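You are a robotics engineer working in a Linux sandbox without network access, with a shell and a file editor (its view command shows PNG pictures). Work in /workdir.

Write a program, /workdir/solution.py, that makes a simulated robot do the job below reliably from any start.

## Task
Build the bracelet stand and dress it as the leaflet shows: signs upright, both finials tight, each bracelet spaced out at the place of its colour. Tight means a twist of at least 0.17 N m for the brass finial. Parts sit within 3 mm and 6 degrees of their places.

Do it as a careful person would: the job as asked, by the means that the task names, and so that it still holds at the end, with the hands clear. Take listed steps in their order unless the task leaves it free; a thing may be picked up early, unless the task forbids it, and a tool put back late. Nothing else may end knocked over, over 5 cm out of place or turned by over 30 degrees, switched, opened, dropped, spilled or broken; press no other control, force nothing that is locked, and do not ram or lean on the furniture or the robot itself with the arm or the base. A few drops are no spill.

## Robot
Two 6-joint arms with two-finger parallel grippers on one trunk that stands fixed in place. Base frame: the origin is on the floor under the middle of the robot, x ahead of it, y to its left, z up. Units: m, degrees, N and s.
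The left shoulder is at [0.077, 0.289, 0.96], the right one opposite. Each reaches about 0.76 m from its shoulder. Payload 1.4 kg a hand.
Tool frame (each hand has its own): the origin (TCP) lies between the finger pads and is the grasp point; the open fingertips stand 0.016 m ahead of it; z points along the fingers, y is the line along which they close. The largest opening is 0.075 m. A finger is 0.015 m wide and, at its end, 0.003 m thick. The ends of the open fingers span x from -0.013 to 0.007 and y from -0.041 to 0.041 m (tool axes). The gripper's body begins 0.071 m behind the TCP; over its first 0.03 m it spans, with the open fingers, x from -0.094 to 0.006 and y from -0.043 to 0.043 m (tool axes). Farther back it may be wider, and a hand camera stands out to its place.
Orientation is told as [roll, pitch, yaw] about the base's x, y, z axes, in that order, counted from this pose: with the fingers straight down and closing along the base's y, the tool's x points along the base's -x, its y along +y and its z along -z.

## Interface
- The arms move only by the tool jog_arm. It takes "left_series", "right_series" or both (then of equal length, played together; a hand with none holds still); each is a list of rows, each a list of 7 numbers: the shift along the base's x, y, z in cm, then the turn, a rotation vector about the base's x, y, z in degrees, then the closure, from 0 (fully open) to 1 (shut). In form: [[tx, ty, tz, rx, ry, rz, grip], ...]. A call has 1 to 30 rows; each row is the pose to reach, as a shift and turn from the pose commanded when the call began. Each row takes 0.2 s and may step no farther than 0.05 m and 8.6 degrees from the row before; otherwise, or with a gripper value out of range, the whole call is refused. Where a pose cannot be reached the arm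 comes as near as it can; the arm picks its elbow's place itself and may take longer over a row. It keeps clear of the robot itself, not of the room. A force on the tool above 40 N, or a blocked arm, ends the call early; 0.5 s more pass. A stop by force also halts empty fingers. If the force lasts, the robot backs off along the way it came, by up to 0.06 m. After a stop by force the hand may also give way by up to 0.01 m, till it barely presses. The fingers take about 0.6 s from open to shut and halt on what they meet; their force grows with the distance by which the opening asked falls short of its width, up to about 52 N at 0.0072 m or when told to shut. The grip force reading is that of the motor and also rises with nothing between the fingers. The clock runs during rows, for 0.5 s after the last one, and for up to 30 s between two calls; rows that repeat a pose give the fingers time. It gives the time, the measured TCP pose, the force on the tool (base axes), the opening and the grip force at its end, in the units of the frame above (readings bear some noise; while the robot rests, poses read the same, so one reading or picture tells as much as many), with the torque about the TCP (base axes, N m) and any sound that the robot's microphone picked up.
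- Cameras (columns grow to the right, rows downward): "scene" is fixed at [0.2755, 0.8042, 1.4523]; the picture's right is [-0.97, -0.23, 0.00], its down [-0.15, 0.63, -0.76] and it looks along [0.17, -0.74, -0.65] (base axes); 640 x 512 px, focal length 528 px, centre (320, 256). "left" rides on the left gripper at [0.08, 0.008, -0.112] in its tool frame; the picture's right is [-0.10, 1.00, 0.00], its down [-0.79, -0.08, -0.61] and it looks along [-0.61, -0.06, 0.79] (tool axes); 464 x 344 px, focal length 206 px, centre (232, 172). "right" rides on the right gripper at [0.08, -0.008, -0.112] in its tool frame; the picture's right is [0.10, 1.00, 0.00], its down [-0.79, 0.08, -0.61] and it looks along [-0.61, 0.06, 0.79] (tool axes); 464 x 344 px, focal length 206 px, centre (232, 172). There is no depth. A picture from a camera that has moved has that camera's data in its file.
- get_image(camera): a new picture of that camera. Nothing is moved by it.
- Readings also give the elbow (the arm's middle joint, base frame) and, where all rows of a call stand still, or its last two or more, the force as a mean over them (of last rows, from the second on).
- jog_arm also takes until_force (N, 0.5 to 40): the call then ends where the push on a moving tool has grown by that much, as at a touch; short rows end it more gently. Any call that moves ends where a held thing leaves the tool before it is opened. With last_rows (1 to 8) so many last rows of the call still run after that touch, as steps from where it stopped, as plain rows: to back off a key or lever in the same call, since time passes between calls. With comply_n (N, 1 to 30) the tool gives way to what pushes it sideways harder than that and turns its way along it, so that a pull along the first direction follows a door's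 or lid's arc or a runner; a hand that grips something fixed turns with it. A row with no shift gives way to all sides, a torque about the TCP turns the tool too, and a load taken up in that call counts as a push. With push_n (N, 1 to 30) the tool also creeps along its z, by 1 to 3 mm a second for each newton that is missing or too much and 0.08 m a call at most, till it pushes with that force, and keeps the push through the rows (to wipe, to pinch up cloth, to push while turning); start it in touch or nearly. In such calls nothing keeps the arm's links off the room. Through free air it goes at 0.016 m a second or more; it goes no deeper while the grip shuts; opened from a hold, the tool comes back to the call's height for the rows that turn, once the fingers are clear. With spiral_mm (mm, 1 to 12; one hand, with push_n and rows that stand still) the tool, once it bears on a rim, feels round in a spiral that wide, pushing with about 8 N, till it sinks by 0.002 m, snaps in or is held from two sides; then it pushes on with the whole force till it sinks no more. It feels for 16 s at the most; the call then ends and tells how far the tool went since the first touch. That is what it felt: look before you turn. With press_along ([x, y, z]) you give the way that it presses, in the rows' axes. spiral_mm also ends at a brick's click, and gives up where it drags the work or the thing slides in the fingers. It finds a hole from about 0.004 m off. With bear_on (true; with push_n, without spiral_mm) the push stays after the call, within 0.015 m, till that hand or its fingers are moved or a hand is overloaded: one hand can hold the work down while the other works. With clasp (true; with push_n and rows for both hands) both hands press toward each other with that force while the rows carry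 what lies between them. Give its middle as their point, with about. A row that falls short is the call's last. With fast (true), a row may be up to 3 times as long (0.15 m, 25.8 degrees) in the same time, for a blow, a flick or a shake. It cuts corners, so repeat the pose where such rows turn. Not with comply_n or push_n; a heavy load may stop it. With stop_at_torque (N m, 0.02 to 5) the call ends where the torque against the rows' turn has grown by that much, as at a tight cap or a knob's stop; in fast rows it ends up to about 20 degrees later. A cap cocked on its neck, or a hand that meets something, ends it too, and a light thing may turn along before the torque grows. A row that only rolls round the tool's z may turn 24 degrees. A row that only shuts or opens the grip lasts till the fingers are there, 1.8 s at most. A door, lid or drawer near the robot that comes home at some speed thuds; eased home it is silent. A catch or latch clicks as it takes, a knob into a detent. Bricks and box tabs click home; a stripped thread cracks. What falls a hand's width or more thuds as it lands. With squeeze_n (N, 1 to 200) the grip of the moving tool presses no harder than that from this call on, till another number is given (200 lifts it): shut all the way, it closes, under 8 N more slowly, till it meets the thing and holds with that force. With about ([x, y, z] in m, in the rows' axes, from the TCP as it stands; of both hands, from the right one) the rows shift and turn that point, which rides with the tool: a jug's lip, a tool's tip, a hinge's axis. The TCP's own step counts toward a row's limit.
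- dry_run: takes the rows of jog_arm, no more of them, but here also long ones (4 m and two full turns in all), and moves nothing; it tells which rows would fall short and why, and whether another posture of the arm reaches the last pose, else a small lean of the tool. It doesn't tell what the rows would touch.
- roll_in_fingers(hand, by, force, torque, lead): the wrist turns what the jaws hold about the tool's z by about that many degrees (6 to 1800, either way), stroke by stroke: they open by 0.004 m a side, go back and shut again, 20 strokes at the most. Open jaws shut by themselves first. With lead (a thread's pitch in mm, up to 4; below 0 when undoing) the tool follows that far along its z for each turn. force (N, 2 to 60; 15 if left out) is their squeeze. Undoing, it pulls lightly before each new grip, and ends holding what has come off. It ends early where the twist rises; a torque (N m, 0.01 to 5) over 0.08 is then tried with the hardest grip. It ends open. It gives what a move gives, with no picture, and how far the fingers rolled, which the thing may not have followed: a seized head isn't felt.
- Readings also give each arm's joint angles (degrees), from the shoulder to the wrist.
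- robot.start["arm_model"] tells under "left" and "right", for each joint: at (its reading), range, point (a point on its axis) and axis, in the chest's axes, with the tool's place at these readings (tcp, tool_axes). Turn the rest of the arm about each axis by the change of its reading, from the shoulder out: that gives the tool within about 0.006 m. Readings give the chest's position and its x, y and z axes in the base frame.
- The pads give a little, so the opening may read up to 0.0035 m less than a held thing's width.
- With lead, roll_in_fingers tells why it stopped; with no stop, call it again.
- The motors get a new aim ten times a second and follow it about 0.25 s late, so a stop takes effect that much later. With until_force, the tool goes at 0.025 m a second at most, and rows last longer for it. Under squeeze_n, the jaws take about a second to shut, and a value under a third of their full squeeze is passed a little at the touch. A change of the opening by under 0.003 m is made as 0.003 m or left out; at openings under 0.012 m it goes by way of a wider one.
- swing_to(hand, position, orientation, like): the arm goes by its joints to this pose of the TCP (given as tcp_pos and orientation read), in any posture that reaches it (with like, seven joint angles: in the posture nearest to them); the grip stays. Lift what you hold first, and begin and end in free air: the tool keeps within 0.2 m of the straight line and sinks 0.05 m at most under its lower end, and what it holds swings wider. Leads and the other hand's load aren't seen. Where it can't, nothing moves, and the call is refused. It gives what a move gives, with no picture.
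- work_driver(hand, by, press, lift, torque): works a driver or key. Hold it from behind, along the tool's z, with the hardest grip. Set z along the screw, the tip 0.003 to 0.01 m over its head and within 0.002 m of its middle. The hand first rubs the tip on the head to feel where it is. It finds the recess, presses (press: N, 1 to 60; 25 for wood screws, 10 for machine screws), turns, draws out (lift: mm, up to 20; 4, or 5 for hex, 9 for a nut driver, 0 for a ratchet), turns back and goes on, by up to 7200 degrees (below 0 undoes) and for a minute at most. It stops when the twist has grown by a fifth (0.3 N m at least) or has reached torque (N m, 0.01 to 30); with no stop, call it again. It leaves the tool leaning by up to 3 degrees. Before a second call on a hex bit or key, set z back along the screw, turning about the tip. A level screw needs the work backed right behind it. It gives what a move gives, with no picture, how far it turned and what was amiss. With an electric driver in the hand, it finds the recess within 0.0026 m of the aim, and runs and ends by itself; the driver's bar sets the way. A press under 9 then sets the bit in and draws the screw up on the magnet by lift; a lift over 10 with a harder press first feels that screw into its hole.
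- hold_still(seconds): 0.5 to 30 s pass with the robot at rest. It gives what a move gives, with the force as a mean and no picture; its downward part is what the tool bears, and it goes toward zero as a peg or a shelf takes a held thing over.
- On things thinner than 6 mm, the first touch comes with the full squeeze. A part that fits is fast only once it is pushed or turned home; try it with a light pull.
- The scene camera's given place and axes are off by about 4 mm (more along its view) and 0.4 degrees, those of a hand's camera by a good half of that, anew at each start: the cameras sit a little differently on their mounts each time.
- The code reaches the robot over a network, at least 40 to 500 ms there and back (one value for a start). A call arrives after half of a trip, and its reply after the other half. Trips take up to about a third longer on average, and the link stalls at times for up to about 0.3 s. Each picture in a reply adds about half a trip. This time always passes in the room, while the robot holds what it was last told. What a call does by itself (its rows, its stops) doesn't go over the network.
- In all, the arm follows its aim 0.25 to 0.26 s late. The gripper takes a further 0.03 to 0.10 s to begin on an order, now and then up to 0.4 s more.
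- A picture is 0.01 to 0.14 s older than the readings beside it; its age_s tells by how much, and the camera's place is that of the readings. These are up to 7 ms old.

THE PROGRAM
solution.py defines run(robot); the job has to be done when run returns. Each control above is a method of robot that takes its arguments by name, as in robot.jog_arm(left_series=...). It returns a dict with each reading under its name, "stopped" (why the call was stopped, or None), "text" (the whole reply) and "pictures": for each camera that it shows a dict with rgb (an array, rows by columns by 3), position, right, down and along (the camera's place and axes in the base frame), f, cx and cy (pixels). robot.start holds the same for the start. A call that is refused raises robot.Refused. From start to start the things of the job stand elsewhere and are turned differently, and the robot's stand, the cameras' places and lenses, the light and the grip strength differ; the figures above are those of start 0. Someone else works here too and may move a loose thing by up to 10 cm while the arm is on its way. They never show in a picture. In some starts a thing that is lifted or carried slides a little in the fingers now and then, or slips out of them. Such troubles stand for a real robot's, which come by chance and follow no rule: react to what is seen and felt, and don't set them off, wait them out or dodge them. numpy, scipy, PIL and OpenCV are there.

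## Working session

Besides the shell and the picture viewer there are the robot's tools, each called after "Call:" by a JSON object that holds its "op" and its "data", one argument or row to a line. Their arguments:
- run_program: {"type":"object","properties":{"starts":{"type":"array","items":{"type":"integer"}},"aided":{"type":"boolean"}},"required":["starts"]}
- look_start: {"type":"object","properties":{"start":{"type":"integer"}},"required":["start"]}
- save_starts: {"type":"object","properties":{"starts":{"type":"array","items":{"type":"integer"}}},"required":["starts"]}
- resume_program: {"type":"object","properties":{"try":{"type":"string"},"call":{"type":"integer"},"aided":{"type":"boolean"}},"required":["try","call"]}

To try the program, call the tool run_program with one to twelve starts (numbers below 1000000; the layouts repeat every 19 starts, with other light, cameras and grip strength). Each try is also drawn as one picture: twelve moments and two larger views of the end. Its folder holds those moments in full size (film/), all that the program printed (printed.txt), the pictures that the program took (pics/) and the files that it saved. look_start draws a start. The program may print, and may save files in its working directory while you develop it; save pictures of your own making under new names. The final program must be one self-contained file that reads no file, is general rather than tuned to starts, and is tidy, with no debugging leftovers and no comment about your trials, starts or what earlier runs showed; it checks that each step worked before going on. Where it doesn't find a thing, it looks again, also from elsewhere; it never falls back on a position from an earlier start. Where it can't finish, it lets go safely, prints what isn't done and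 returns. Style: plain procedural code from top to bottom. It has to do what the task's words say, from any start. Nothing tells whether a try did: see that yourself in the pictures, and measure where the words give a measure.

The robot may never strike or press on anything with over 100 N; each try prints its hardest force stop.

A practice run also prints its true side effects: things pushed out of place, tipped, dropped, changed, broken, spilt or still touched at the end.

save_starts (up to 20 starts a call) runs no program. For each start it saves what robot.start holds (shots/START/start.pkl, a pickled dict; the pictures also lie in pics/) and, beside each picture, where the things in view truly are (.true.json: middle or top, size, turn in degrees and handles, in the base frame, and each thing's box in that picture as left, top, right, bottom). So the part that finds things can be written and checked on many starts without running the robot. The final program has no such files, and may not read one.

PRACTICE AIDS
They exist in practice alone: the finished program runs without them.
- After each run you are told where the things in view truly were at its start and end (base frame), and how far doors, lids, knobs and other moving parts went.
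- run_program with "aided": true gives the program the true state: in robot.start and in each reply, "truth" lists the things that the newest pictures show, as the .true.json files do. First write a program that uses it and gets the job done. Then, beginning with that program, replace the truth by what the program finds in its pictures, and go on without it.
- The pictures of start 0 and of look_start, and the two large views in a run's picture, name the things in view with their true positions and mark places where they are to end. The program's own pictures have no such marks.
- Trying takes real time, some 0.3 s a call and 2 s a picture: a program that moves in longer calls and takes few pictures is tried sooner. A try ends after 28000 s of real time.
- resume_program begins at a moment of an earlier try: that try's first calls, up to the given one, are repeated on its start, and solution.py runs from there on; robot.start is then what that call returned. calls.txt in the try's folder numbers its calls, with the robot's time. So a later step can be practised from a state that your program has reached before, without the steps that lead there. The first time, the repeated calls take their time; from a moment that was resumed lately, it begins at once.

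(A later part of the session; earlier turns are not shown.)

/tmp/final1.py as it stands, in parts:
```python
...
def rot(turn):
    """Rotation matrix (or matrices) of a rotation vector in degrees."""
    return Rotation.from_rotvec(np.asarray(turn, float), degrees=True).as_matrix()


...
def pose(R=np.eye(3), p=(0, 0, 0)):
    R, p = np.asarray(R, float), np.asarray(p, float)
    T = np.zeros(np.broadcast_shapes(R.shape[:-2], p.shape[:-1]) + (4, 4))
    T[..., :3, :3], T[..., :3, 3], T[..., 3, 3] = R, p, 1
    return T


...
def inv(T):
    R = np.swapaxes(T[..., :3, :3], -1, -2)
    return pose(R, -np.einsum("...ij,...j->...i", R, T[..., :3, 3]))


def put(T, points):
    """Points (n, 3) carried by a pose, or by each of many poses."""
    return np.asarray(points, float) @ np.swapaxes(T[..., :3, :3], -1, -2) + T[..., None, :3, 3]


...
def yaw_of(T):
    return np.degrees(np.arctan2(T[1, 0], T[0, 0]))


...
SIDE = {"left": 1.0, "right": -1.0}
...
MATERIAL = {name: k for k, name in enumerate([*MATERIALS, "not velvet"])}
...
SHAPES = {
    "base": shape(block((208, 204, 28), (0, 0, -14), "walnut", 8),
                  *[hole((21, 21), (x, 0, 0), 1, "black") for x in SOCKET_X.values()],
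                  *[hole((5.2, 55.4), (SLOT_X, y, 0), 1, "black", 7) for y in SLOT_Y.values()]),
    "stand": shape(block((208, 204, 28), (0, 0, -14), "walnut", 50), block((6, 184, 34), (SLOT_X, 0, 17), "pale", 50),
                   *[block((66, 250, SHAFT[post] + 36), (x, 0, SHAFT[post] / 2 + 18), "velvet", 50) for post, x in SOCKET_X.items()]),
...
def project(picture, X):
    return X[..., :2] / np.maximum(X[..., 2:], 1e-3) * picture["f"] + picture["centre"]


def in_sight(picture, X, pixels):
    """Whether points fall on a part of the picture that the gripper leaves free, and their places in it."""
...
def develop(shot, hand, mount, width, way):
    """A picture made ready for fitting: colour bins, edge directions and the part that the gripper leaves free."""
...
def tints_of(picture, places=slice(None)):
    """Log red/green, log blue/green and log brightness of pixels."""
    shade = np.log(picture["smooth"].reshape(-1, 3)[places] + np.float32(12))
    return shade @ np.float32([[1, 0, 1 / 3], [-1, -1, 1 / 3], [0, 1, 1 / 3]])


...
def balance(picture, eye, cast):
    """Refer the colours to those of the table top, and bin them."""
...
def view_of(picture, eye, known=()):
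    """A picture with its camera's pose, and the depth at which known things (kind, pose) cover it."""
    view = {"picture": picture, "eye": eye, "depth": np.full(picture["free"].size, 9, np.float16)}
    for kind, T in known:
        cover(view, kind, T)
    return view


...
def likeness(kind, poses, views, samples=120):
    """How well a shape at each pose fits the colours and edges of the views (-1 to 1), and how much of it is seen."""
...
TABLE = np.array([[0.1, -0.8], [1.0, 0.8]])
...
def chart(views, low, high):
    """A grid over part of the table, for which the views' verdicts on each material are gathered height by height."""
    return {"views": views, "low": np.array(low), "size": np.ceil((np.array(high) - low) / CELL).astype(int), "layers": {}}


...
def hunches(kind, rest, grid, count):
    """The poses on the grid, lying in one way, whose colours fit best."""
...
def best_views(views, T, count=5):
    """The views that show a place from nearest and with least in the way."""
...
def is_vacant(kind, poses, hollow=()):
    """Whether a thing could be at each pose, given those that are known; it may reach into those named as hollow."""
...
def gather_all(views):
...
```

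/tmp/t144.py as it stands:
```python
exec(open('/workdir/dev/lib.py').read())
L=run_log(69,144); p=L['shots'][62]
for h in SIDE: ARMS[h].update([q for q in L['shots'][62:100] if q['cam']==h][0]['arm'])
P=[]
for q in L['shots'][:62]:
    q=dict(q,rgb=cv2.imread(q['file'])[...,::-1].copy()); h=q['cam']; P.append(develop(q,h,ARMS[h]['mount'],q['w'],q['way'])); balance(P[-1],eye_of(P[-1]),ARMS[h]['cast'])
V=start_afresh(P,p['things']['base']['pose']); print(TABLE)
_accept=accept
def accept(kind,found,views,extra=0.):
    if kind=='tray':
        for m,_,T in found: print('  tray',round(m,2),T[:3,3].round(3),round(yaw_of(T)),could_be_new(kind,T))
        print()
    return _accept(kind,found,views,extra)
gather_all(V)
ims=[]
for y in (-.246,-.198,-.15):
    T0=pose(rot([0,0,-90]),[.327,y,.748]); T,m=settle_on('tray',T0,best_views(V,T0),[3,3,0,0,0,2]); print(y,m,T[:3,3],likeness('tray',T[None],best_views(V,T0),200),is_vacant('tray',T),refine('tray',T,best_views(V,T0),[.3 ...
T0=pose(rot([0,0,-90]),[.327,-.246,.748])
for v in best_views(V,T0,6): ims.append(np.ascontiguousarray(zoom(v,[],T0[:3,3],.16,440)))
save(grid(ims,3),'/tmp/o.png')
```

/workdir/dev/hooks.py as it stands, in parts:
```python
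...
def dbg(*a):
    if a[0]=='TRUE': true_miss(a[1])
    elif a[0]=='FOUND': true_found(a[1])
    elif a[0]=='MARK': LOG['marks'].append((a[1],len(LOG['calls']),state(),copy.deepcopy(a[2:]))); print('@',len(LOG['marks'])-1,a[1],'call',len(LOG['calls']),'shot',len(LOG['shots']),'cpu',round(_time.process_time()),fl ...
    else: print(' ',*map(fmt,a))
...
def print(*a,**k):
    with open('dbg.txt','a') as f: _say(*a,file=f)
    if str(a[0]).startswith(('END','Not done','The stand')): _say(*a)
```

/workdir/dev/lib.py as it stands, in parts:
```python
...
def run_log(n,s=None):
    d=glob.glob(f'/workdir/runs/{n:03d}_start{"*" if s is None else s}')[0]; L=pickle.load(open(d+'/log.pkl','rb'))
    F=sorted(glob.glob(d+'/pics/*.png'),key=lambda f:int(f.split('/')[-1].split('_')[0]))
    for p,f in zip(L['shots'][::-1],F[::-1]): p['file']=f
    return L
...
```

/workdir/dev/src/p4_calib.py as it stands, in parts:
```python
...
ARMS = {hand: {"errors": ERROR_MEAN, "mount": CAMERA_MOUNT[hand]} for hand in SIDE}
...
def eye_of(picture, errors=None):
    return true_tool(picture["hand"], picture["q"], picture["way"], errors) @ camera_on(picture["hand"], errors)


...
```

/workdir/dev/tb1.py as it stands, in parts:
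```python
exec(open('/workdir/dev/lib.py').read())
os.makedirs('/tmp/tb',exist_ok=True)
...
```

View /tmp/o.png

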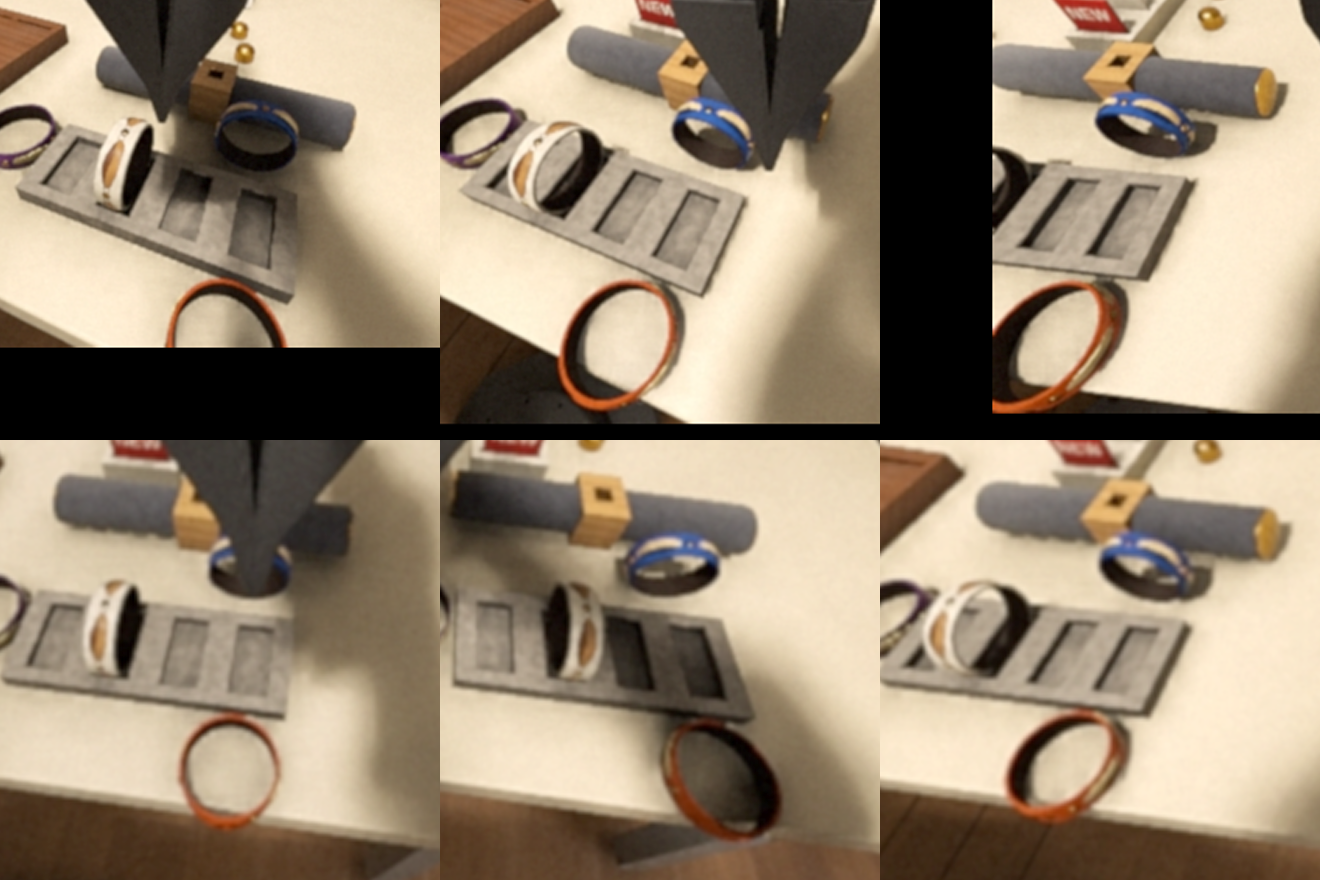

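```bash
cd /workdir/dev && export OMP_NUM_THREADS=1 OPENBLAS_NUM_THREADS=1 && grep -n "def fit_cast" -A14 src/p4_calib.py && cat > /tmp/t144b.py <<'E'
exec(open('/workdir/dev/lib.py').read())
def tints(L,things,kind,mat):
    out=[]
    for n,t in things.items():
        if t['kind']!=kind: continue
        T=t['pose']; skin=SHAPES[kind]['skin']; skin=skin[(skin[:,6]==MATERIAL[mat])&(skin[:,5]>.5)]; A=[]; B=[]
        for v in best_views(V,T,6):
            X=put(inv(v['eye'])@T,skin[:,:3]); seen,pl=in_sight(v['picture'],X,project(v['picture'],X)); cast=ARMS[v['picture']['hand']]['cast']
            A.append(tints_of(v['picture'],pl[seen])-cast); B.append(v['picture']['smooth'].reshape(-1,3)[pl[seen]])
        out.append('%s %s rgb %s col %.2f'%(n,np.median(np.vstack(A),0).round(3),np.median(np.vstack(B),0),likeness(kind,T[None],best_views(V,T),200)[0][0]))
    return out
for a in sys.argv[1:]:
    n,s=map(int,a.split(':')); L=run_log(n,s); p=L['shots'][62]; th=dict(p['things'])
    if s==144: th['tray 2']={'kind':'tray','pose':pose(rot([0,0,-90]),[.327,-.198,.748])}
    for h in SIDE: ARMS[h].update([q for q in L['shots'][62:] if q['cam']==h][0]['arm'])
    V=[]
    for q in L['shots'][:62]:
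        q=dict(q,rgb=cv2.imread(q['file'])[...,::-1].copy()); h=q['cam']; P=develop(q,h,ARMS[h]['mount'],q['w'],q['way']); balance(P,eye_of(P),ARMS[h]['cast']); V.append(view_of(P,eye_of(P)))
    print(a,'cast',ARMS['left']['cast'].round(3),ARMS['right']['cast'].round(3),*tints(L,th,'tray','grey'),flush=True)
E
python /tmp/t144b.py 69:144 69:146 69:145 69:143 69:142 69:141 69:136 68:134 68:135 68:137 68:138 68:139 68:140
```

```text
53:def fit_cast(hand, pictures):
54-    """Find the colour that this camera gives to the table top."""
55-    tints = np.vstack([table_pixels(picture, eye_of(picture)) for picture in pictures])
56-    ARMS[hand]["cast"] = np.median(tints[tints[:, 2] > np.percentile(tints[:, 2], 45)], 0)
57-    for picture in pictures:
58-        balance(picture, eye_of(picture), ARMS[hand]["cast"])
59-
60-
61-def rough_errors(hand, pictures):
62-    """Search for the joint zeros at which all pictures show the base in one place. Gives that pose, or None."""
63-    ARMS[hand]["errors"] = ERROR_MEAN
64-    fit_cast(hand, pictures)
65-    views = [view_of(picture, eye_of(picture)) for picture in pictures]
66-    poses = hunches("slab", "upright", chart(views, (0.1, -0.5), (0.85, 0.55)), 20)
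67-    if not len(poses):
69:144 cast [ 0.042 -0.129  5.439] [ 0.092 -0.167  5.409] tray 1 [ 0.017 -0.004 -0.834] rgb [94. 95. 77.] col 0.07 tray 2 [ 0.014  0.011 -0.414] rgb [155. 140. 118.] col -0.17
69:146 cast [ 0.038 -0.158  5.41 ] [ 0.073 -0.167  5.225] tray 1 [ 0.02   0.033 -0.674] rgb [105.  98.  85.] col 0.57 tray 2 [ 0.01   0.047 -0.517] rgb [116. 103.  90.] col 0.31
69:145 cast [ 0.107 -0.169  5.325] [-0.028 -0.084  5.455] tray 1 [ 0.028 -0.    -0.575] rgb [134. 121. 103.] col -0.13 tray 2 [ 0.028 -0.032 -0.831] rgb [94. 86. 61.] col 0.18
69:143 cast [ 0.076 -0.21   5.187] [ 0.109 -0.217  5.212] tray 1 [ 0.026  0.037 -0.55 ] rgb [106.  94.  77.] col 0.45 tray 2 [ 0.012  0.05  -0.607] rgb [109.  89.  72.] col 0.51
69:142 cast [ 0.078 -0.17   5.277] [ 0.066 -0.165  5.207] tray 1 [ 0.026 -0.012 -1.465] rgb [39. 35. 25.] col 0.25 tray 2 [ 0.023  0.037 -0.738] rgb [92. 77. 65.] col 0.49
69:141 cast [ 0.145 -0.235  5.297] [ 0.086 -0.208  5.335] tray 1 [ 0.055  0.016 -0.511] rgb [140.  113.   81.5] col 0.33 tray 2 [ 0.047  0.03  -0.523] rgb [134. 110.  91.] col 0.25
69:136 cast [ 0.08  -0.224  5.346] [ 0.    -0.132  5.54 ] tray 1 [ 0.034  0.009 -0.697] rgb [104.5 104.   78. ] col 0.40 tray 2 [ 0.051 -0.009 -0.493] rgb [167.  148.  129.5] col -0.09
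68:134 cast [ 0.046 -0.135  5.231] [ 0.046 -0.142  5.267] tray 1 [ 0.017  0.041 -0.83 ] rgb [88. 72. 65.] col 0.31 tray 2 [ 0.015  0.026 -0.771] rgb [82. 78. 63.] col 0.34
68:135 cast [ 0.004 -0.102  5.542] [-0.004 -0.131  5.333] tray 1 [ 0.017  0.031 -0.533] rgb [115. 113. 103.] col 0.29 tray 2 [ 0.046  0.003 -0.44 ] rgb [149. 143. 124.] col 0.05
68:137 cast [-0.027 -0.092  5.339] [ 0.066 -0.174  5.334] tray 1 [ 0.004  0.044 -0.44 ] rgb [134. 124. 108.] col 0.40 tray 2 [ 0.027 -0.026 -1.125] rgb [66. 66. 40.] col -0.07
68:138 cast [ 0.015 -0.143  5.276] [ 0.039 -0.146  5.107] tray 1 [-0.015  0.044 -0.862] rgb [74. 79. 62.] col 0.55 tray 2 [ 0.009  0.054 -0.685] rgb [82. 72. 65.] col 0.39
68:139 cast [ 0.031 -0.164  5.236] [ 0.096 -0.201  5.211] tray 1 [ 0.027  0.023 -0.869] rgb [76. 76. 56.] col 0.34 tray 2 [ 0.022  0.04  -0.583] rgb [109.  94.  78.] col 0.47
68:140 cast [ 0.083 -0.227  5.227] [ 0.067 -0.229  5.18 ] tray 1 [ 0.02   0.024 -0.895] rgb [79. 68. 47.] col 0.35 tray 2 [ 0.008  0.047 -0.735] rgb [95. 76. 62.] col 0.35
```

```bash
cd /workdir/dev && export OMP_NUM_THREADS=1 OPENBLAS_NUM_THREADS=1 && cat src/p5_room.py | sed -n 1,75p && cat > /tmp/t144c.py <<'E'
exec(open('/tmp/t144.py').read().split('_accept=')[0])
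gather_all(V)
grid=chart(V,TABLE[0]-.05,TABLE[1])
H=hunches('tray','upright',grid,100000); print(len(H)); d=np.linalg.norm(H[:,:2,3]-[.327,-.198],axis=1); k=np.nonzero(d<.02)[0]; print(k,d[k],[yaw_of(T) for T in H[k]])
t=time.process_time(); ok=is_vacant('tray',H); print(ok.sum(),np.cumsum(ok)[k],time.process_time()-t)
print(H[:300:15,:2,3])
E
python /tmp/t144c.py
```

```text
# ---------------------------------------------------------------- room to move

RANDOM = np.random.default_rng(3)
THINGS = {"trunk": {"kind": "trunk", "pose": np.eye(4), "state": "fixed"}}
# A finger row by row: tool z, the x where it begins, and its thickness (mm).
FINGER = [(16, -9, 3), (8, -14, 4.5), (0, -19, 6), (-10, -26, 8), (-20, -37, 11), (-30, -49, 15), (-40, -69, 19), (-48, -92, 22)]
FINGER_POINTS = np.array([[x, y, z, 0] for z, low, thick in FINGER for x in np.linspace(low, 6, 3 - low // 40) for y in (0, thick)]) / 1000
BODY_BALLS = np.array([[x, y, -86, 15] for x in (-79, -56, -32, -9) for y in (-28, 0, 28)]
                      + [[x, y, z, 0] for x in (-94, 6) for y in (-43, -21, 0, 21, 43) for z in (-71, -101)]
                      + [[-44, 0, z, 34] for z in (-115, -140, -166)] + [[x, 0, -122, 10] for x in (10, 30, 50)]) / 1000


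def arm_balls(hand, q, width):
    """Centres (..., n, 3) and radii of balls that cover an arm from the elbow to the fingertips,
    and the centres of the hand's balls as the robot itself reckons them."""
    elbow, knuckle, wrist, _ = chain(hand, q + ARMS[hand]["errors"][0])
    finger = FINGER_POINTS + [0, width / 2, 0, 0]
    own = np.vstack([finger, finger * [1, -1, 1, 1], BODY_BALLS, [0.085, 0.008 * SIDE[hand], -0.119, 0.02]])
    forearm = np.stack([elbow + part * (knuckle - elbow) for part in (0, 0.25, 0.5, 0.75, 1)], -2)
    centres = np.concatenate([put(true_tool(hand, q), own[:, :3]), put(wrist, [[-0.045, 0, 0], [0, 0, -0.037]]), forearm], -2)
    return centres, np.r_[own[:, 3], 0.04, 0.04, 0.06, 0.06, 0.055, 0.05, 0.05], put(forward(hand, q), own[:, :3])


def room_round(points, radii, skip=(), close=()):
    """The least distance from each set of points (..., n, 3) to the table and the things, up to 0.04 m.
    The things named as close are meant to be come near, so their distance counts for more."""
    flat, radii = points.reshape(-1, 3), np.broadcast_to(radii, points.shape[:-1]).ravel()
    room = np.full(len(flat), 0.04)
    if "table" not in skip:
        room = np.minimum(room, (flat[:, 2] - radii - TABLE_Z) * (8 if "table" in close else 1))
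    for name, thing in THINGS.items():
        if name not in skip and thing["state"] != "held":
            frames, halves, middles = SHAPES[thing["kind"]]["solids"]
            near = np.linalg.norm(flat - thing["pose"][:3, 3], axis=1) - radii < SHAPES[thing["kind"]]["radius"] + 0.04
            if near.any():
                apart = distance_to((thing["pose"] @ frames, halves, middles), flat[near]) - radii[near]
                room[near] = np.minimum(room[near], apart * (8 if name in close else 1))
    return room.reshape(points.shape[:-1]).min(-1, initial=0.04)


def arm_room(hand, q, width, skip=(), close=()):
    """The same for an arm, which also has to keep off both shoulders and the robot's guard round its trunk."""
    centres, radii, reckoned = arm_balls(hand, q, width)
    guard = distance_to(SHAPES["guard"]["solids"], reckoned.reshape(-1, 3)).reshape(reckoned.shape[:-1]) - radii[:-7] - 0.008
    other = np.linalg.norm(centres - shoulder(OTHER[hand]), axis=-1) - radii - 0.11
    own = np.linalg.norm(centres[..., :-5, :] - shoulder(hand), axis=-1) - radii[:-5] - 0.075
    return np.min([room_round(centres, radii, skip, close), other.min(-1), own.min(-1), guard.min(-1)], 0)


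def thing_room(kind, poses, skip=(), close=()):
    """The same for a thing at these poses."""
    form = SHAPES[kind]
    return room_round(put(poses, np.vstack([form["edges"][:90, :3], form["skin"][:40, :3]])), 0.0, skip, close)


def load_room(hand, q):
    """The room round an arm as it now grips, with what it holds."""
    arm = ARMS[hand]
    room = arm_room(hand, q, max(arm["width"], FULL_OPEN * (1 - arm["grip"])))
    return np.minimum(room, thing_room(THINGS[arm["held"]]["kind"], true_tool(hand, q) @ arm["hold"])) if arm["held"] else room


def strain(q):
    """How awkward a posture is; infinite if it is out of range."""
    margin = np.minimum(q - JOINT_RANGE[:, 0], JOINT_RANGE[:, 1] - q) - LEAST_BEND - [0, 0, 0, 0, 10, 0]
    cost = (np.maximum(1 - margin / 20, 0) ** 2).sum(-1) + (((q - [0, 30, 80, 40, 90, 0]) / [150, 150, 150, 200, 120, 250]) ** 2).sum(-1)
    return np.where((margin > 2.5).all(-1), cost, np.inf)


def is_free(hand, a, b, ends, wanted):
    """Whether the straight way between two postures has the wanted room, of which less is asked near the route's ends."""
    q = np.linspace(a, b, int(np.abs(b - a).max() / 1.5) + 2)
    asked = np.min([room - 0.003 + 0.002 * np.maximum(np.abs(q - end).max(1) - 3, 0) for end, room in ends], 0)
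[[ 0.228 -0.544]
 [ 0.878  0.756]]
1025
[711 729 739 754 760] [0.005  0.019  0.017  0.011  0.0124] [np.float64(87.5), np.float64(-82.5), np.float64(-67.5), np.float64(-82.5), np.float64(87.5)]
76 [20 23 25 28 31] 0.14685573700000276
[[ 0.666  0.754]
 [ 0.322  0.338]
 [ 0.794  0.11 ]
 [ 0.778  0.11 ]
 [ 0.794  0.09 ]
 [ 0.798 -0.074]
 [ 0.79   0.062]
 [ 0.806 -0.034]
 [ 0.806 -0.09 ]
 [ 0.802  0.018]
 [ 0.822 -0.074]
 [ 0.822  0.07 ]
 [ 0.782  0.034]
 [ 0.786  0.062]
 [ 0.794  0.01 ]
 [ 0.782 -0.038]
 [ 0.814  0.09 ]
 [ 0.814  0.002]
 [ 0.818  0.038]
 [ 0.818 -0.05 ]]
```

```bash
cd /workdir/dev && cat > merits.py <<'E'
import glob,re,collections,numpy as np,sys
R=collections.defaultdict(list)
for f in sorted(glob.glob('/workdir/runs/0[67]*_start*/dbg.txt')):
    run=f.split('/')[-2]; kind=None; first=False
    for l in open(f):
        w=l.split()
        if not w: continue
        if w[0]=='take':
            kind=re.sub(r' \d$','',l.split('take ')[1].split(' (')[0]); kind='bracelet' if 'bracelet' in kind and 'white' not in kind else kind; first=True
        elif w[0]=='seen' and kind: R['seen',kind].append((float(w[-1]),run))
        elif w[0]=='hold' and kind: R['hold',kind].append((float(w[-3]),run))
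        elif w[0]=='CHECK':
            k=re.sub(r' \d$','',l.split('CHECK ')[1].split(' [')[0]); k='bracelet' if 'bracelet' in k and 'white' not in k else k
            try: R['CHECK',k].append((float(w[-1]),run))
            except: pass
for k in sorted(R):
    a=sorted(R[k]); v=np.array([x[0] for x in a]); print(*k,len(v),'med %.2f'%np.median(v),' '.join('%.2f(%s)'%(m,r.replace('_start',':')[1:]) for m,r in a[:7]))
E
python merits.py; cat src/pb_fit.py
```

```text
CHECK bar 119 med 0.68 0.53(61:60) 0.55(67:130) 0.55(63:100) 0.56(69:145) 0.58(64:111) 0.58(64:108) 0.59(66:126)
CHECK black sign 62 med 0.72 0.38(67:130) 0.47(64:108) 0.49(64:111) 0.51(67:132) 0.52(69:146) 0.53(68:134) 0.58(61:67)
CHECK bracelet 1987 med 0.29 0.02(67:122) 0.02(63:104) 0.03(67:122) 0.03(63:100) 0.04(68:138) 0.05(63:100) 0.05(63:103)
CHECK collar 121 med 0.65 0.43(65:114) 0.45(61:67) 0.45(66:124) 0.46(64:109) 0.48(69:142) 0.48(63:106) 0.48(68:140)
CHECK cream sign 61 med 0.67 0.52(69:145) 0.52(61:69) 0.53(61:67) 0.54(61:63) 0.57(67:131) 0.58(62:57) 0.58(69:142)
CHECK finial 114 med 0.50 0.37(69:145) 0.41(63:106) 0.41(63:101) 0.45(65:117) 0.46(62:68) 0.46(66:126) 0.46(61:66)
CHECK red sign 62 med 0.63 0.41(64:108) 0.47(62:74) 0.47(69:146) 0.48(66:121) 0.49(63:101) 0.50(62:65) 0.50(65:114)
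CHECK short post 61 med 0.63 0.47(65:114) 0.48(67:131) 0.51(69:145) 0.52(63:100) 0.52(61:60) 0.53(63:104) 0.53(61:67)
CHECK tall post 71 med 0.62 0.49(69:136) 0.51(69:145) 0.51(63:106) 0.52(69:136) 0.53(61:64) 0.53(63:100) 0.53(69:136)
CHECK white bracelet 285 med 0.22 0.02(67:131) 0.03(67:132) 0.03(67:130) 0.04(69:141) 0.04(64:110) 0.05(63:105) 0.05(63:105)
hold bar 381 med 0.54 -0.03(61:69) -0.03(64:111) -0.02(64:111) -0.01(61:69) 0.06(66:126) 0.07(66:126) 0.08(66:126)
hold black sign 125 med 0.67 0.38(66:126) 0.44(69:141) 0.45(62:58) 0.45(61:59) 0.46(69:142) 0.47(64:109) 0.47(61:69)
hold bracelet 2536 med 0.37 -0.17(64:110) -0.17(64:110) -0.16(64:110) -0.16(64:110) -0.15(66:123) -0.15(61:66) -0.15(69:141)
hold collar 466 med 0.67 0.37(63:105) 0.39(61:64) 0.39(63:102) 0.39(66:124) 0.41(66:123) 0.41(69:145) 0.41(66:124)
hold cream sign 128 med 0.48 0.23(65:115) 0.29(63:103) 0.30(66:121) 0.30(61:60) 0.31(62:73) 0.31(69:136) 0.32(69:142)
hold finial 444 med 0.45 0.11(66:122) 0.11(66:122) 0.11(66:122) 0.12(66:122) 0.12(66:122) 0.13(66:122) 0.13(66:122)
hold red sign 124 med 0.70 0.49(64:108) 0.54(68:134) 0.56(69:141) 0.58(64:108) 0.58(61:59) 0.59(64:110) 0.59(66:126)
hold short post 124 med 0.59 0.38(63:100) 0.46(66:122) 0.46(66:122) 0.46(61:64) 0.46(65:118) 0.48(62:65) 0.49(62:65)
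hold tall post 122 med 0.68 0.52(62:65) 0.53(63:106) 0.55(64:108) 0.57(64:107) 0.57(62:65) 0.57(62:74) 0.58(65:118)
hold white bracelet 349 med 0.35 -0.16(68:137) -0.14(69:142) -0.14(65:115) -0.13(69:142) -0.13(67:128) -0.13(62:57) -0.12(67:128)
seen bar 316 med 0.66 -0.15(68:138) -0.13(64:108) -0.04(63:100) -0.04(68:136) 0.46(66:126) 0.47(62:65) 0.51(64:111)
seen black sign 124 med 0.70 0.35(68:134) 0.37(68:134) 0.40(63:104) 0.42(69:142) 0.44(63:104) 0.45(64:108) 0.45(64:108)
seen bracelet 1528 med 0.58 0.08(62:68) 0.15(61:67) 0.19(66:121) 0.24(67:131) 0.25(62:65) 0.26(64:108) 0.29(62:65)
seen collar 341 med 0.76 -0.20(68:134) -0.16(65:117) -0.06(66:127) 0.00(64:107) 0.04(62:57) 0.05(62:65) 0.08(66:122)
seen cream sign 124 med 0.45 0.03(69:146) 0.15(68:134) 0.19(65:115) 0.20(64:108) 0.21(64:108) 0.24(61:63) 0.25(63:106)
seen finial 301 med 0.55 -0.23(69:142) 0.32(66:125) 0.41(66:125) 0.43(62:68) 0.44(68:134) 0.46(64:108) 0.46(67:133)
seen red sign 124 med 0.72 0.52(64:108) 0.52(64:108) 0.55(68:134) 0.58(67:130) 0.58(68:134) 0.60(64:110) 0.60(64:110)
seen short post 129 med 0.57 0.42(62:65) 0.44(69:145) 0.45(67:122) 0.46(68:134) 0.46(68:135) 0.46(65:115) 0.49(62:65)
seen tall post 122 med 0.62 0.49(68:137) 0.50(65:115) 0.50(63:106) 0.51(63:100) 0.51(61:64) 0.51(68:135) 0.51(62:65)
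seen white bracelet 204 med 0.56 0.03(69:142) 0.10(62:58) 0.15(68:134) 0.16(68:134) 0.32(66:123) 0.36(66:123) 0.36(68:134)


# ---------------------------------------------------------------- fitting parts together

# How a kind goes in: the corner that leads (mm), and along x and y: the tilt toward it, how far aside of its mate it comes down (mm)
# and the force (N) with which it then slides up to it. The last two are negative where the held part has the hole.
ENTRIES = {"sign": ((2, 27, -27), (14, 8), (1.2, 2.5, 0), (1.1, 1.4, 0)),
           "post": ((10, 10, 0), (8, 8), (3.5, 3.5, 0), (1, 1, 0)),
           "collar": ((11, 11, -4.5), (9, 9), (-2, -2, 0), (-1.2, -1.2, 0)),
           "bar": ((7.5, 7.5, -23), (8, 8), (-2.5, -2.5, 0), (-1.4, -1.4, 0)),
           "finial": ((2, 2, -11), (11, 11), (-1.8, -1.8, 0), (-1, -1, 0))}
WAYS = np.array([[1, 1, 0], [1, -1, 0], [-1, 1, 0], [-1, -1, 0]])
# A post leans in its socket by this share of its height before it resists.
POST_PLAY = 0.045
# The entry in stages: rows; shares of the way aside and of the mate's play; height (mm); shares of both tilts; shares of both
# sideways forces; and the downward force (N).
ENTRY_STAGES = [(0, 1, 0, 4, 1, 1, 0, 0, 0), (4, 1, 0, -3, 1, 1, 0, 0, 0), (2, 1, 0, -3, 1, 1, 0, 0, 2.5),
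                (4, -0.3, -1, -3, 1, 1, 1.2, 1.2, 2.5), (2, -0.3, -1, -4, 1, 1, 1.2, 1.2, 2.5),
                (5, -0.3, -1, -4, 0, 1, 1, 1.8, 2), (1, -0.3, -1, -4, 0, 1, 1, 1.8, 2),
                (6, -0.3, -1, -5, 0, 0, 0.7, 1.3, 2.5), (3, 0, -0.3, -6, 0, 0, 0.2, 0.3, 3.5)]


def stages(*keys):
    """Values, one a row, that go evenly from each key (rows, values...) to the next."""
    keys = np.array(keys, float)
    return np.stack([np.interp(np.arange(1, keys[:, 0].sum() + 1), np.cumsum(keys[:, 0]), column) for column in keys[:, 1:].T], -1)


def entry_poses(entry, mouth, way):
    """Poses of a part about the mouth of its place, row by row, the forces on its leading corner, and that corner."""
    corner, (along, across), aside, force, lean = entry
    rows, corner = stages(*ENTRY_STAGES), (way + UP) * corner / 1000
    places = rows[:, 2:3] * UP + (rows[:, 1:2] * lean - rows[:, :1] * aside) * way
    tilts = pose(rot(rows[:, [4, 3, 3]] * [-way[1] * across, way[0] * along, 0]))
    forces = (rows[:, [5, 6, 6]] * force * way) @ mouth[:3, :3].T - rows[:, 7:] * UP
    return mouth @ pose(p=corner + places / 1000) @ tilts @ pose(p=-corner), forces, corner


def best_ways(hand, entry, mouth, post):
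    """The corners toward which the held part can be tilted, first the one with the most room."""
    costs = []
    for way in WAYS:
        poses = entry_poses(entry, mouth, way)[0][::3]
        q = joints_for(hand, poses @ inv(ARMS[hand]["hold"]))
        room = min(arm_room(hand, q, ARMS[hand]["width"], [post]).min(),
                   thing_room(THINGS[ARMS[hand]["held"]]["kind"], poses, [post or "base"]).min())
        costs.append(strain(q).max() + 100 * max(0.015 - room, 0) if room > 0 else np.inf)
    dbg("ways", np.array(costs))
    return [WAYS[k] for k in np.argsort(costs) if np.isfinite(costs[k])]


def catch(robot, hand, entry, mouth, way):
    """Dip one corner into its mate, slide up to it and straighten, first one way and then the other.
    Gives how deep (m) the part then is."""
    poses, forces, corner = entry_poses(entry, mouth, way)
    carry(robot, hand, poses[0], 0.008)
    dbg("catch", way[:2], (put(inv(mouth) @ held_pose(hand), [corner])[0] - corner) * 1000)
    for part in np.split(np.arange(len(poses)), [6, 12, 18]):
        press(robot, hand, poses[part], np.c_[forces, 0 * forces][part], corner)
        reached = put(inv(mouth) @ held_pose(hand), [corner])[0] - corner
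        dbg("   ..", reached * 1000, turn_of(inv(mouth) @ held_pose(hand)))
        if (reached * way * np.sign(entry[3])).max() > 0.007 + entry[4] / 1000:
            return 0.0
    return -reached[2]


def entry_for(step):
    """A kind's entry, widened by how far (mm) its post leans at that height."""
    corner, tilts, aside, force = ENTRIES[step["family"]]
    lean = POST_PLAY * (SHAFT[step["post"]] + TENON * (step["family"] != "collar")) if step["post"] else 0
    return corner, tilts, np.array(aside) - lean / 2 * (step["family"] != "finial"), force, lean


def anchor(robot, hand, mate, picture=None):
    """The pose that takes a part of the stand from where it is noted to where this hand's camera sees it.
    The base stands in for a part that is hidden; if neither is there, the base counts as lost."""
    picture, thing, base = picture or snap(robot, hand), THINGS[mate], THINGS["base"]["pose"]
    if ARMS[hand]["held"]:
        see_hold(hand, picture)
    view = view_with_load(hand, picture, mate, "base")
    seen, share, count, _ = refine("base", base, [view], [3, 3, 2, 0.5, 0.5, 1], 5)
    offset, merit = seen @ inv(base) if share > 0.6 else np.eye(4), 0.0
    dbg("base", off(offset @ thing["pose"], thing["pose"]), share, count)
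    if mate != "base":
        seen, merit = track(thing["kind"], offset @ thing["pose"], [view], [2, 2, 1, 1, 1, 1.5])
        dbg("mate", off(seen @ shift(z=SHAFT.get(mate, 0) / 1000), thing["pose"] @ shift(z=SHAFT.get(mate, 0) / 1000)), merit)
        offset = seen @ inv(thing["pose"]) if merit > 0.4 else offset
    if count > 25 and share < 0.3 and merit < 0.25:
        THINGS["base"]["state"] = "guessed"
        raise RuntimeError("the base isn't where it was")
    return offset


def enter_mouth(robot, hand, goal, step):
    """Lead the held part into or over its mate, by another corner at each try. Gives how deep (m) it then is."""
    entry, mouth = entry_for(step), goal @ shift(z=step["depth"])
    if not (ways := best_ways(hand, entry, mouth, step["post"])):
        raise RuntimeError("no room to tilt it")
    if step["post"]:
        carry(robot, hand, mouth @ shift(z=0.004), 0.008)
    return catch(robot, hand, entry, mouth, ways[step["attempt"] % len(ways)])


def insert(robot, hand, P, step, mate):
    """Set a sign or post into the base, or a collar or bar over its post. Tells whether it went home.
    One that has slid in the fingers unseen seems to stay high, so later tries allow for that."""
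    goal = anchor(robot, hand, mate) @ P
    return enter_mouth(robot, hand, goal, step) > 0.006 and sink(robot, hand, goal, 5) < (0.016 if step["attempt"] > 1 else 0.003)


def withdraw(robot, hand, step):
    """Take the held part straight off its place, if it is there."""
    base, now = THINGS["base"]["pose"], held_pose(hand)
    place, out = (base @ step["place"])[:3, 3], base[:3, :3] @ step["out"]
    left = (place + out - now[:3, 3]) @ unit(out)
    if 0.002 < left < np.linalg.norm(out) + 0.03 and np.linalg.norm(np.cross(place - now[:3, 3], unit(out))) < 0.03:
        relax(robot, hand)
        if step["family"] == "bracelet":
            carry(robot, hand, now := moved(now, SAG + (place[2] - now[2, 3]) * UP), 0.006)
        carry(robot, hand, moved(now, left * unit(out)), 0.006)


def hang(robot, hand, P, step, mate):
    """Lower a bracelet onto its bar, and again with a corrected aim till it is at its place.
    The aim leaves out how far the bar has turned in its play, so that the bracelet draws it straight."""
    along, bias = THINGS["base"]["pose"][:3, :3] @ unit(step["out"]), np.zeros(3)
    for left in range(6)[::-1]:
        offset = anchor(robot, hand, mate)
        goal = offset @ turned(P, -yaw_of(offset) * UP, THINGS[mate]["pose"][:3, 3])
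        carry(robot, hand, moved(goal, -bias - 0.001 * UP), 0.004)
        miss = (held_pose(hand) - goal)[:3, 3] * [1, 1, 0]
        dbg("hung", off(held_pose(hand), goal), bias * 1000)
        if abs(miss @ along) < 0.0008 and np.linalg.norm(miss) < 0.0017 or not left:
            break
        bias += 0.7 * miss
        carry(robot, hand, moved(goal, 0.012 * along + SAG), 0.005)


def thread(robot, hand, P, step, mate):
    """Pass a bracelet over the end of its bar and along to its place. Tells whether it went on."""
    out, goal = THINGS["base"]["pose"][:3, :3] @ step["out"], moved(anchor(robot, hand, mate) @ P, SAG)
    carry(robot, hand, moved(goal, out - 0.008 * unit(out)), 0.008)
    dbg("mouth", off(held_pose(hand), moved(goal, out)))
    carry(robot, hand, moved(goal, 0.012 * unit(out)), 0.008)
    if (held_pose(hand) - goal)[:3, 3] @ unit(out) > 0.018:
        return False
    hang(robot, hand, P, step, mate)
    return True
```

```bash
cd /workdir/dev && cat src/pd_job.py
```

```text
# ---------------------------------------------------------------- the job

# How often a held part is tried at its place, and how often a step is taken up.
ATTEMPTS, TRIES = 6, 18


def built():
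    return ["base"] + [name for name, thing in THINGS.items() if thing["state"] == "placed"]


def spare_for(step):
    return 0.007 if step["family"] == "sign" else 0.016


def mate_of(step):
    P = THINGS["base"]["pose"] @ step["place"]
    return min((name for name in built() if THINGS[name]["kind"] == step["mate"]), key=lambda name: gap(THINGS[name]["pose"], P)[0])


def stations_on_stand(name, step, grasps):
    base, close = THINGS["base"]["pose"], [] if step["family"] == "bracelet" else built()
    return stations(name, base @ step["place"], grasps, base[:3, :3] @ step["out"], spare_for(step), close, 0.012)


def suits(name, step):
    thing = THINGS[name]
    return step["part"] in (name, thing["kind"]) and thing["state"] != "placed" and thing.get("misfit", "") != step["post"]


def best_pick(step):
    """The part that is fetched for a step, the (hand, grasp) that serves both to pick it up and to fit it, if there is one,
    and its stations where it lies and on the stand."""
    options = []
    for name in [name for name in THINGS if suits(name, step)]:
        wanted = stations_on_stand(name, step, grasps_of(name, True))
        picks = picks_of(name, usable(wanted))
        key, cost = cheapest(picks, wanted)
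        options.append((min(cost, 100) + 100 * (not wanted), name, key, picks, wanted))
    return min(options, key=lambda option: option[0])[1:]


def stretch_for(step, todo):
    """Where the base has to stand for a step."""
    base = THINGS["base"]
    if step["family"] != "sign" or stands_in(FAR):
        return FAR if step["family"] == "sign" else NEAR
    now = base["pose"]
    relocate("base", now if stands_in(NEAR) else on_plan(places_in(NEAR)[6]), "loose")
    fine = all(best_pick(other)[1] for other in todo if other["family"] == "sign")
    relocate("base", now, "loose")
    return NEAR if fine else FAR


def fetch(robot, step):
    """Pick up a part for this step with a grasp that also serves at its place, or make such a grasp possible."""
    name, key, picks, wanted = best_pick(step)
    if not wanted:
        raise RuntimeError("no hand can put it in its place")
    if key:
        take(robot, name, key, picks[key])
    else:
        park(robot, name, wanted, [plan_of(THINGS["base"]["pose"])])


def try_fit(robot, hand, P, step):
    """One try at bringing the held part to its place and fitting it. Tells whether it worked."""
    fit = {"bracelet": thread, "finial": set_on_stud}.get(step["family"], insert)
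    hover = moved(P, THINGS["base"]["pose"][:3, :3] @ step["out"] + SAG * (fit is thread))
    try:
        travel(robot, hand, joints_for(hand, hover @ inv(ARMS[hand]["hold"])))
        dbg("MARK", "hover " + step["part"], hand, P)
        return fit(robot, hand, P, step, mate_of(step))
    except mishaps(robot) as trouble:
        if has_lost(hand) or not is_all_known():
            raise
        print(f"{step['part']}: {trouble}")
        return fit is set_on_stud and gap(held_pose(hand), P)[0] < 0.02 and is_fast(robot, hand, mate_of(step))


def deliver(robot, hand, step):
    """Take the held part to its place and fit it, or else put it down.
    One that has failed more than once may have turned in the fingers unseen, so it is then looked at anew."""
    arm, name, base = ARMS[hand], ARMS[hand]["held"], THINGS["base"]["pose"]
    for step["attempt"] in range(ATTEMPTS + 1):
        withdraw(robot, hand, step)
        if step["attempt"] == ATTEMPTS or not suits(name, step) or not (found := stations_on_stand(name, step, {(hand, 0): arm["grasp"]})):
            break
        _, P, back, _ = found[hand, 0]
        if try_fit(robot, hand, P, step):
            step.update(by=name, turns=0.0, resisted=0)
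            return let_go(robot, hand, P, back, spare_for(step), "placed")
    park(robot, name, stations_on_stand(name, step, grasps_of(name, True)) or any_fitting(name), [plan_of(base)])
    if step["attempt"] > 1:
        THINGS[name].update(state="guessed", rest=None)


def rehang(robot, step):
    """Take a bracelet that hangs beside its place, and hang it anew. The hand on its side has the better view of it."""
    name, place = step["by"], THINGS["base"]["pose"] @ step["place"]
    close = [other for other in built() if THINGS[other]["kind"] != "finial" and abs(miss_of(step, THINGS[other]["pose"])[1]) < 0.02]
    if not (found := stations(name, THINGS[name]["pose"], grasps_of(name, True), SAG, 0.01, close)):
        raise RuntimeError("no hand can shift it")
    key = min(found, key=lambda key: found[key][0] + (key[0] != nearer_hand(step["place"][:3, 3])))
    if take(robot, name, key, found[key], SAG):
        P = min(place @ HANDLING["bracelet"][2], key=lambda P: gap(P, held_pose(key[0]))[1])
        hang(robot, key[0], P, step, mate_of(step))
        let_go(robot, key[0], P, found[key][2], 0.01, "placed")


def miss_of(step, T):
    """How far (m) a part at this pose is from its place, in that place's axes; a bracelet's x runs along its bar."""
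    return (inv(THINGS["base"]["pose"] @ step["place"]) @ T)[:3, 3]


def skew_of(step, T):
    """The angle between a bracelet's axis and that of its bar."""
    return np.degrees(np.arccos(min(abs((THINGS["base"]["pose"] @ step["place"])[:3, 0] @ T[:3, 0]), 1)))


def is_seated(step, T):
    """Whether a part at this pose is in its place; for a bracelet, anywhere on its half of the bar will do."""
    slack = {"bracelet": [0.085, 0.01, 0.007], "finial": [0.009, 0.009, 0.008], "bar": [0.009, 0.009, 0.003]}
    return (np.abs(miss_of(step, T)) < slack.get(step["family"], [0.004, 0.004, 0.003])).all()


def review(steps):
    """Open the steps whose part is no longer placed, and count a part as placed that has dropped into its place."""
    for step in steps:
        if step["by"] and THINGS[step["by"]]["state"] != "placed":
            step["by"] = None
        if not step["by"] and not any(suits(name, step) for name in THINGS):
            for thing in THINGS.values():
                thing.pop("misfit", None)
        for name, thing in THINGS.items():
            if not step["by"] and suits(name, step) and thing["state"] == "loose" and is_seated(step, thing["pose"]):
                step["by"], thing["state"] = name, "placed"


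def fit_part(step, offset, view):
    """A placed part's pose in a view that shows the stand off by that much; None if it isn't there.
    A bracelet is also sought all along its half of the bar."""
    thing, place = THINGS[step["by"]], THINGS["base"]["pose"] @ step["place"]
    starts, spread, trust, least = [thing["pose"]], [2] * 6, 0.08, 0.3
    if step["family"] == "bracelet":
        others, spread, trust, least = np.array([T for T in hanging_poses() if is_seated(step, T)]), [5, 1, 0.5, 1, 1, 7], 0.0, 0.32
        starts += [others[np.argmax(np.array([1, 2]) @ likeness("hung bracelet", offset @ others, [view]))]] if len(others) else []
    fits = [track(form_of(thing), offset @ T, [view], spread, offset @ pose(place[:3, :3], middle_of(thing["kind"], T)), trust)
            for T in starts]
    seen, merit = fits[-1] if fits[-1][1] > fits[0][1] + 0.1 else fits[0]
    dbg("CHECK", step["by"], 1000 * miss_of(step, inv(offset) @ seen), skew_of(step, inv(offset) @ seen), merit, fits[0][1], fits[-1][1])
    return inv(offset) @ seen if merit > least and is_seated(step, inv(offset) @ seen) else None


def see_part(robot, step):
    """The pose of a placed part, seen from where the nearer hand is or else from other sides; None if it isn't there.
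    A part that has passed before is measured from two sides."""
    name, views, fits, twice = step["by"], [], [], step["passed"] > 0
    centre = middle_of(THINGS[name]["kind"], THINGS[name]["pose"])
    hand = min(SIDE, key=lambda side: gap(tool_of(side), THINGS[name]["pose"])[0])
    axis = (THINGS["base"]["pose"] @ step["place"])[:3, 0] * (step["family"] == "bracelet")
    for again in range(3 + twice):
        across = abs(unit((tool_of(hand) @ camera_on(hand))[:3, 3] - centre) @ axis) < 0.65
        near = across and not again and not twice and np.linalg.norm(tool_of(hand)[:3, 3] - centre) < 0.13
        hand = hand if near else nearer_hand(centre)
        if view := glance(robot, hand) if near else look_at(robot, hand, centre, 0.19, views, [name], axis):
            views.append(view)
            seen = fit_part(step, anchor(robot, hand, mate_of(step), view["picture"]), view_with_load(hand, view["picture"], name))
            fits += [] if seen is None else [seen]
        if len(fits) > twice:
            break
    return blend(fits[0], fits[-1], [0.5])[0] if fits else None


def is_in_place(robot, step):
    """Look whether a part is where it belongs. A bracelet that hangs beside its place or askew is hung anew."""
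    name, seen = step["by"], see_part(robot, step)
    dbg("TRUE", step)
    if seen is None:
        THINGS[name]["state"] = "guessed"
        find_again(robot, name)
        review([step])
        return bool(step["by"]) and step["family"] != "bracelet"
    if step["family"] == "bracelet" and (abs(miss_of(step, seen)[0]) > 0.0015 + 0.0003 * step["passed"] or skew_of(step, seen) > 3.5):
        THINGS[name]["pose"] = seen
        rehang(robot, step)
        return False
    return True


def next_step(todo):
    """The first step that is open; of those that the leaflet shows together, one that is begun goes first."""
    held = holding() and ARMS[holding()]["held"]
    begun = lambda step: step["by"] or held and suits(held, step)
    return next((step for step in todo if step["family"] == todo[0]["family"] != "bracelet" and begun(step)), todo[0])


def make_ready(robot, step, todo):
    """Stand the base where a step needs it as long as it can be gripped, and clear the room round it before the first bar."""
    kinds = [THINGS[name]["kind"] for name in built()]
    if not set(kinds) & set(POSTS):
        place_base(robot, stretch_for(step, todo))
    if step["family"] == "bar" and "bar" not in kinds:
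        clear_round(robot)


def advance(robot, step, todo):
    """Do the next thing that a step needs; if its part won't go on, its mate is checked again. Tells whether the step is then done."""
    if not step["by"] and not holding():
        make_ready(robot, step, todo)
    if not step["by"] and not holding() and is_all_known():
        fetch(robot, step)
    if not step["by"] and holding():
        deliver(robot, holding(), step)
        if step["attempt"] == ATTEMPTS and step["post"]:
            todo.insert(0, THINGS[mate_of(step)]["step"])
    if step["by"] and step["family"] == "finial" and step["resisted"] < 2:
        tighten(robot, step, mate_of(step))
    return bool(step["by"]) and is_in_place(robot, step)


def assemble(robot, todo):
    """Work through the steps, with further tries after any mishap; those that are done leave the list."""
    while todo and todo[0]["tries"] < TRIES:
        todo[0]["tries"] += 1
        dbg("MARK", "step " + todo[0]["part"], todo)
        try:
            recover(robot)
            review(todo)
            if advance(robot, step := next_step(todo), todo):
                step["passed"], THINGS[step["by"]]["step"] = step["passed"] + 1, step
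                todo[:] = [other for other in todo if other is not step]
        except mishaps(robot) as trouble:
            print(f"{todo[0]['part']}: {trouble}")


def check_bracelets(robot, steps, todo):
    """Go over the bracelets again till none has to be touched, since hanging one may shift another."""
    for _ in range(4):
        if todo or all(step["tries"] == 1 < step["passed"] for step in steps):
            return
        for step in sorted(steps, key=lambda step: step["place"][1, 3] > 0):
            step["tries"] = 0
            todo.append(step)
        assemble(robot, todo)


def stand_clear(robot, todo):
    """Put down what is still held, and take both arms away from the stand."""
    for _ in range(4):
        try:
            recover(robot, False)
            if hand := holding():
                for step in todo[:1]:
                    withdraw(robot, hand, step)
                put_aside(robot, ARMS[hand]["held"], [plan_of(THINGS["base"]["pose"])])
            for hand in SIDE:
                make_way(robot, hand)
            return
        except mishaps(robot) as trouble:
            print(trouble)
    if hand := holding():
        grip(robot, hand, FULL_OPEN)


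def run(robot):
    steps = leaflet_steps()
    todo = list(steps)
    for arm in ARMS.values():
        arm.update(grip=0.0, held=None)
    note(robot.start)
    try:
        for hand in SIDE:
            swing(robot, hand, posture(hand, *SURVEY[0]))
        get_bearings(robot)
        assemble(robot, todo)
        check_bracelets(robot, [step for step in steps if step["family"] == "bracelet"], todo)
    except (LookupError, *mishaps(robot)) as trouble:
        print(trouble)
    stand_clear(robot, todo)
    print("Not done: " + ", ".join(step["part"] for step in todo) if todo else "The stand is built and dressed.")
```

```bash
cd /workdir/runs && cat 06*_start*/dbg.txt | grep -E "^  LOST" | sed -E 's/  LOST ([a-z ]+).*/\1/' | sed -E 's/[a-z]+ bracelet/bracelet/' | sort | uniq -c; ls -d 06*_start* | wc -l; grep -E "^  (LOST|FOUND|stayed|candidate).* sign" 0[3-6]*_start*/dbg.txt 0[3-5]*_start*/printed.txt 2>/dev/null | grep -v start146 | cut -c1-200 | head -70
```

```text
      3 bar 
      1 collar 
      3 finial 
70
055_start13/dbg.txt:  candidate cream sign 0.4248 lying [0.537 -0.136 0.763] -> 0.5615 leaning [0.542 -0.140 0.742]
055_start13/dbg.txt:  FOUND cream sign leaning [0.542 -0.140 0.742] axes x [-0.790 0.015 -0.612] z [0.167 -0.956 -0.239] TRUE off [21.6 -1.8 31.0] yaw -90.0 tilt 0
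055_start13/dbg.txt:  candidate cream sign 0.507 caught [0.545 -0.137 0.739] -> 0.505 leaning [0.547 -0.146 0.746]
055_start13/dbg.txt:  FOUND cream sign leaning [0.547 -0.146 0.746] axes x [-0.614 -0.018 -0.789] z [0.789 -0.045 -0.613] TRUE off [16.1 3.5 26.8] yaw -90.0 tilt 0
055_start13/dbg.txt:  candidate cream sign 0.2802 lying [0.432 -0.268 0.742] -> 0.3713 leaning [0.435 -0.281 0.742]
055_start13/dbg.txt:  candidate cream sign 0.2508 upright [0.564 -0.142 0.775] -> 0.2648 upright [0.566 -0.143 0.774]
055_start13/dbg.txt:  candidate cream sign 0.2334 upright [0.523 -0.183 0.792] -> 0.2254 upright [0.537 -0.165 0.775]
055_start13/dbg.txt:  candidate cream sign 0.5657 lying [0.321 -0.124 0.742] -> 0.5885 lying [0.322 -0.111 0.742]
055_start13/dbg.txt:  FOUND cream sign lying [0.322 -0.111 0.742] axes x [0.000 0.000 -1.000] z [1.000 -0.027 0.000] TRUE off [56.5 90.9 31.0] yaw -91.0 tilt 0
057_start8/dbg.txt:  candidate cream sign 0.6464 lying [0.400 -0.401 0.742] -> 0.6669 lying [0.400 -0.401 0.742]
057_start8/dbg.txt:  FOUND cream sign lying [0.400 -0.401 0.742] axes x [0.001 0.000 -1.000] z [-0.636 -0.771 -0.001] TRUE off [-1.1 0.6 0.1] yaw 140.0 tilt 90
068_start134/dbg.txt:  stayed cream sign [-0.9 0.8 -0.3 0.0 -0.0 -0.7] 0.341
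```

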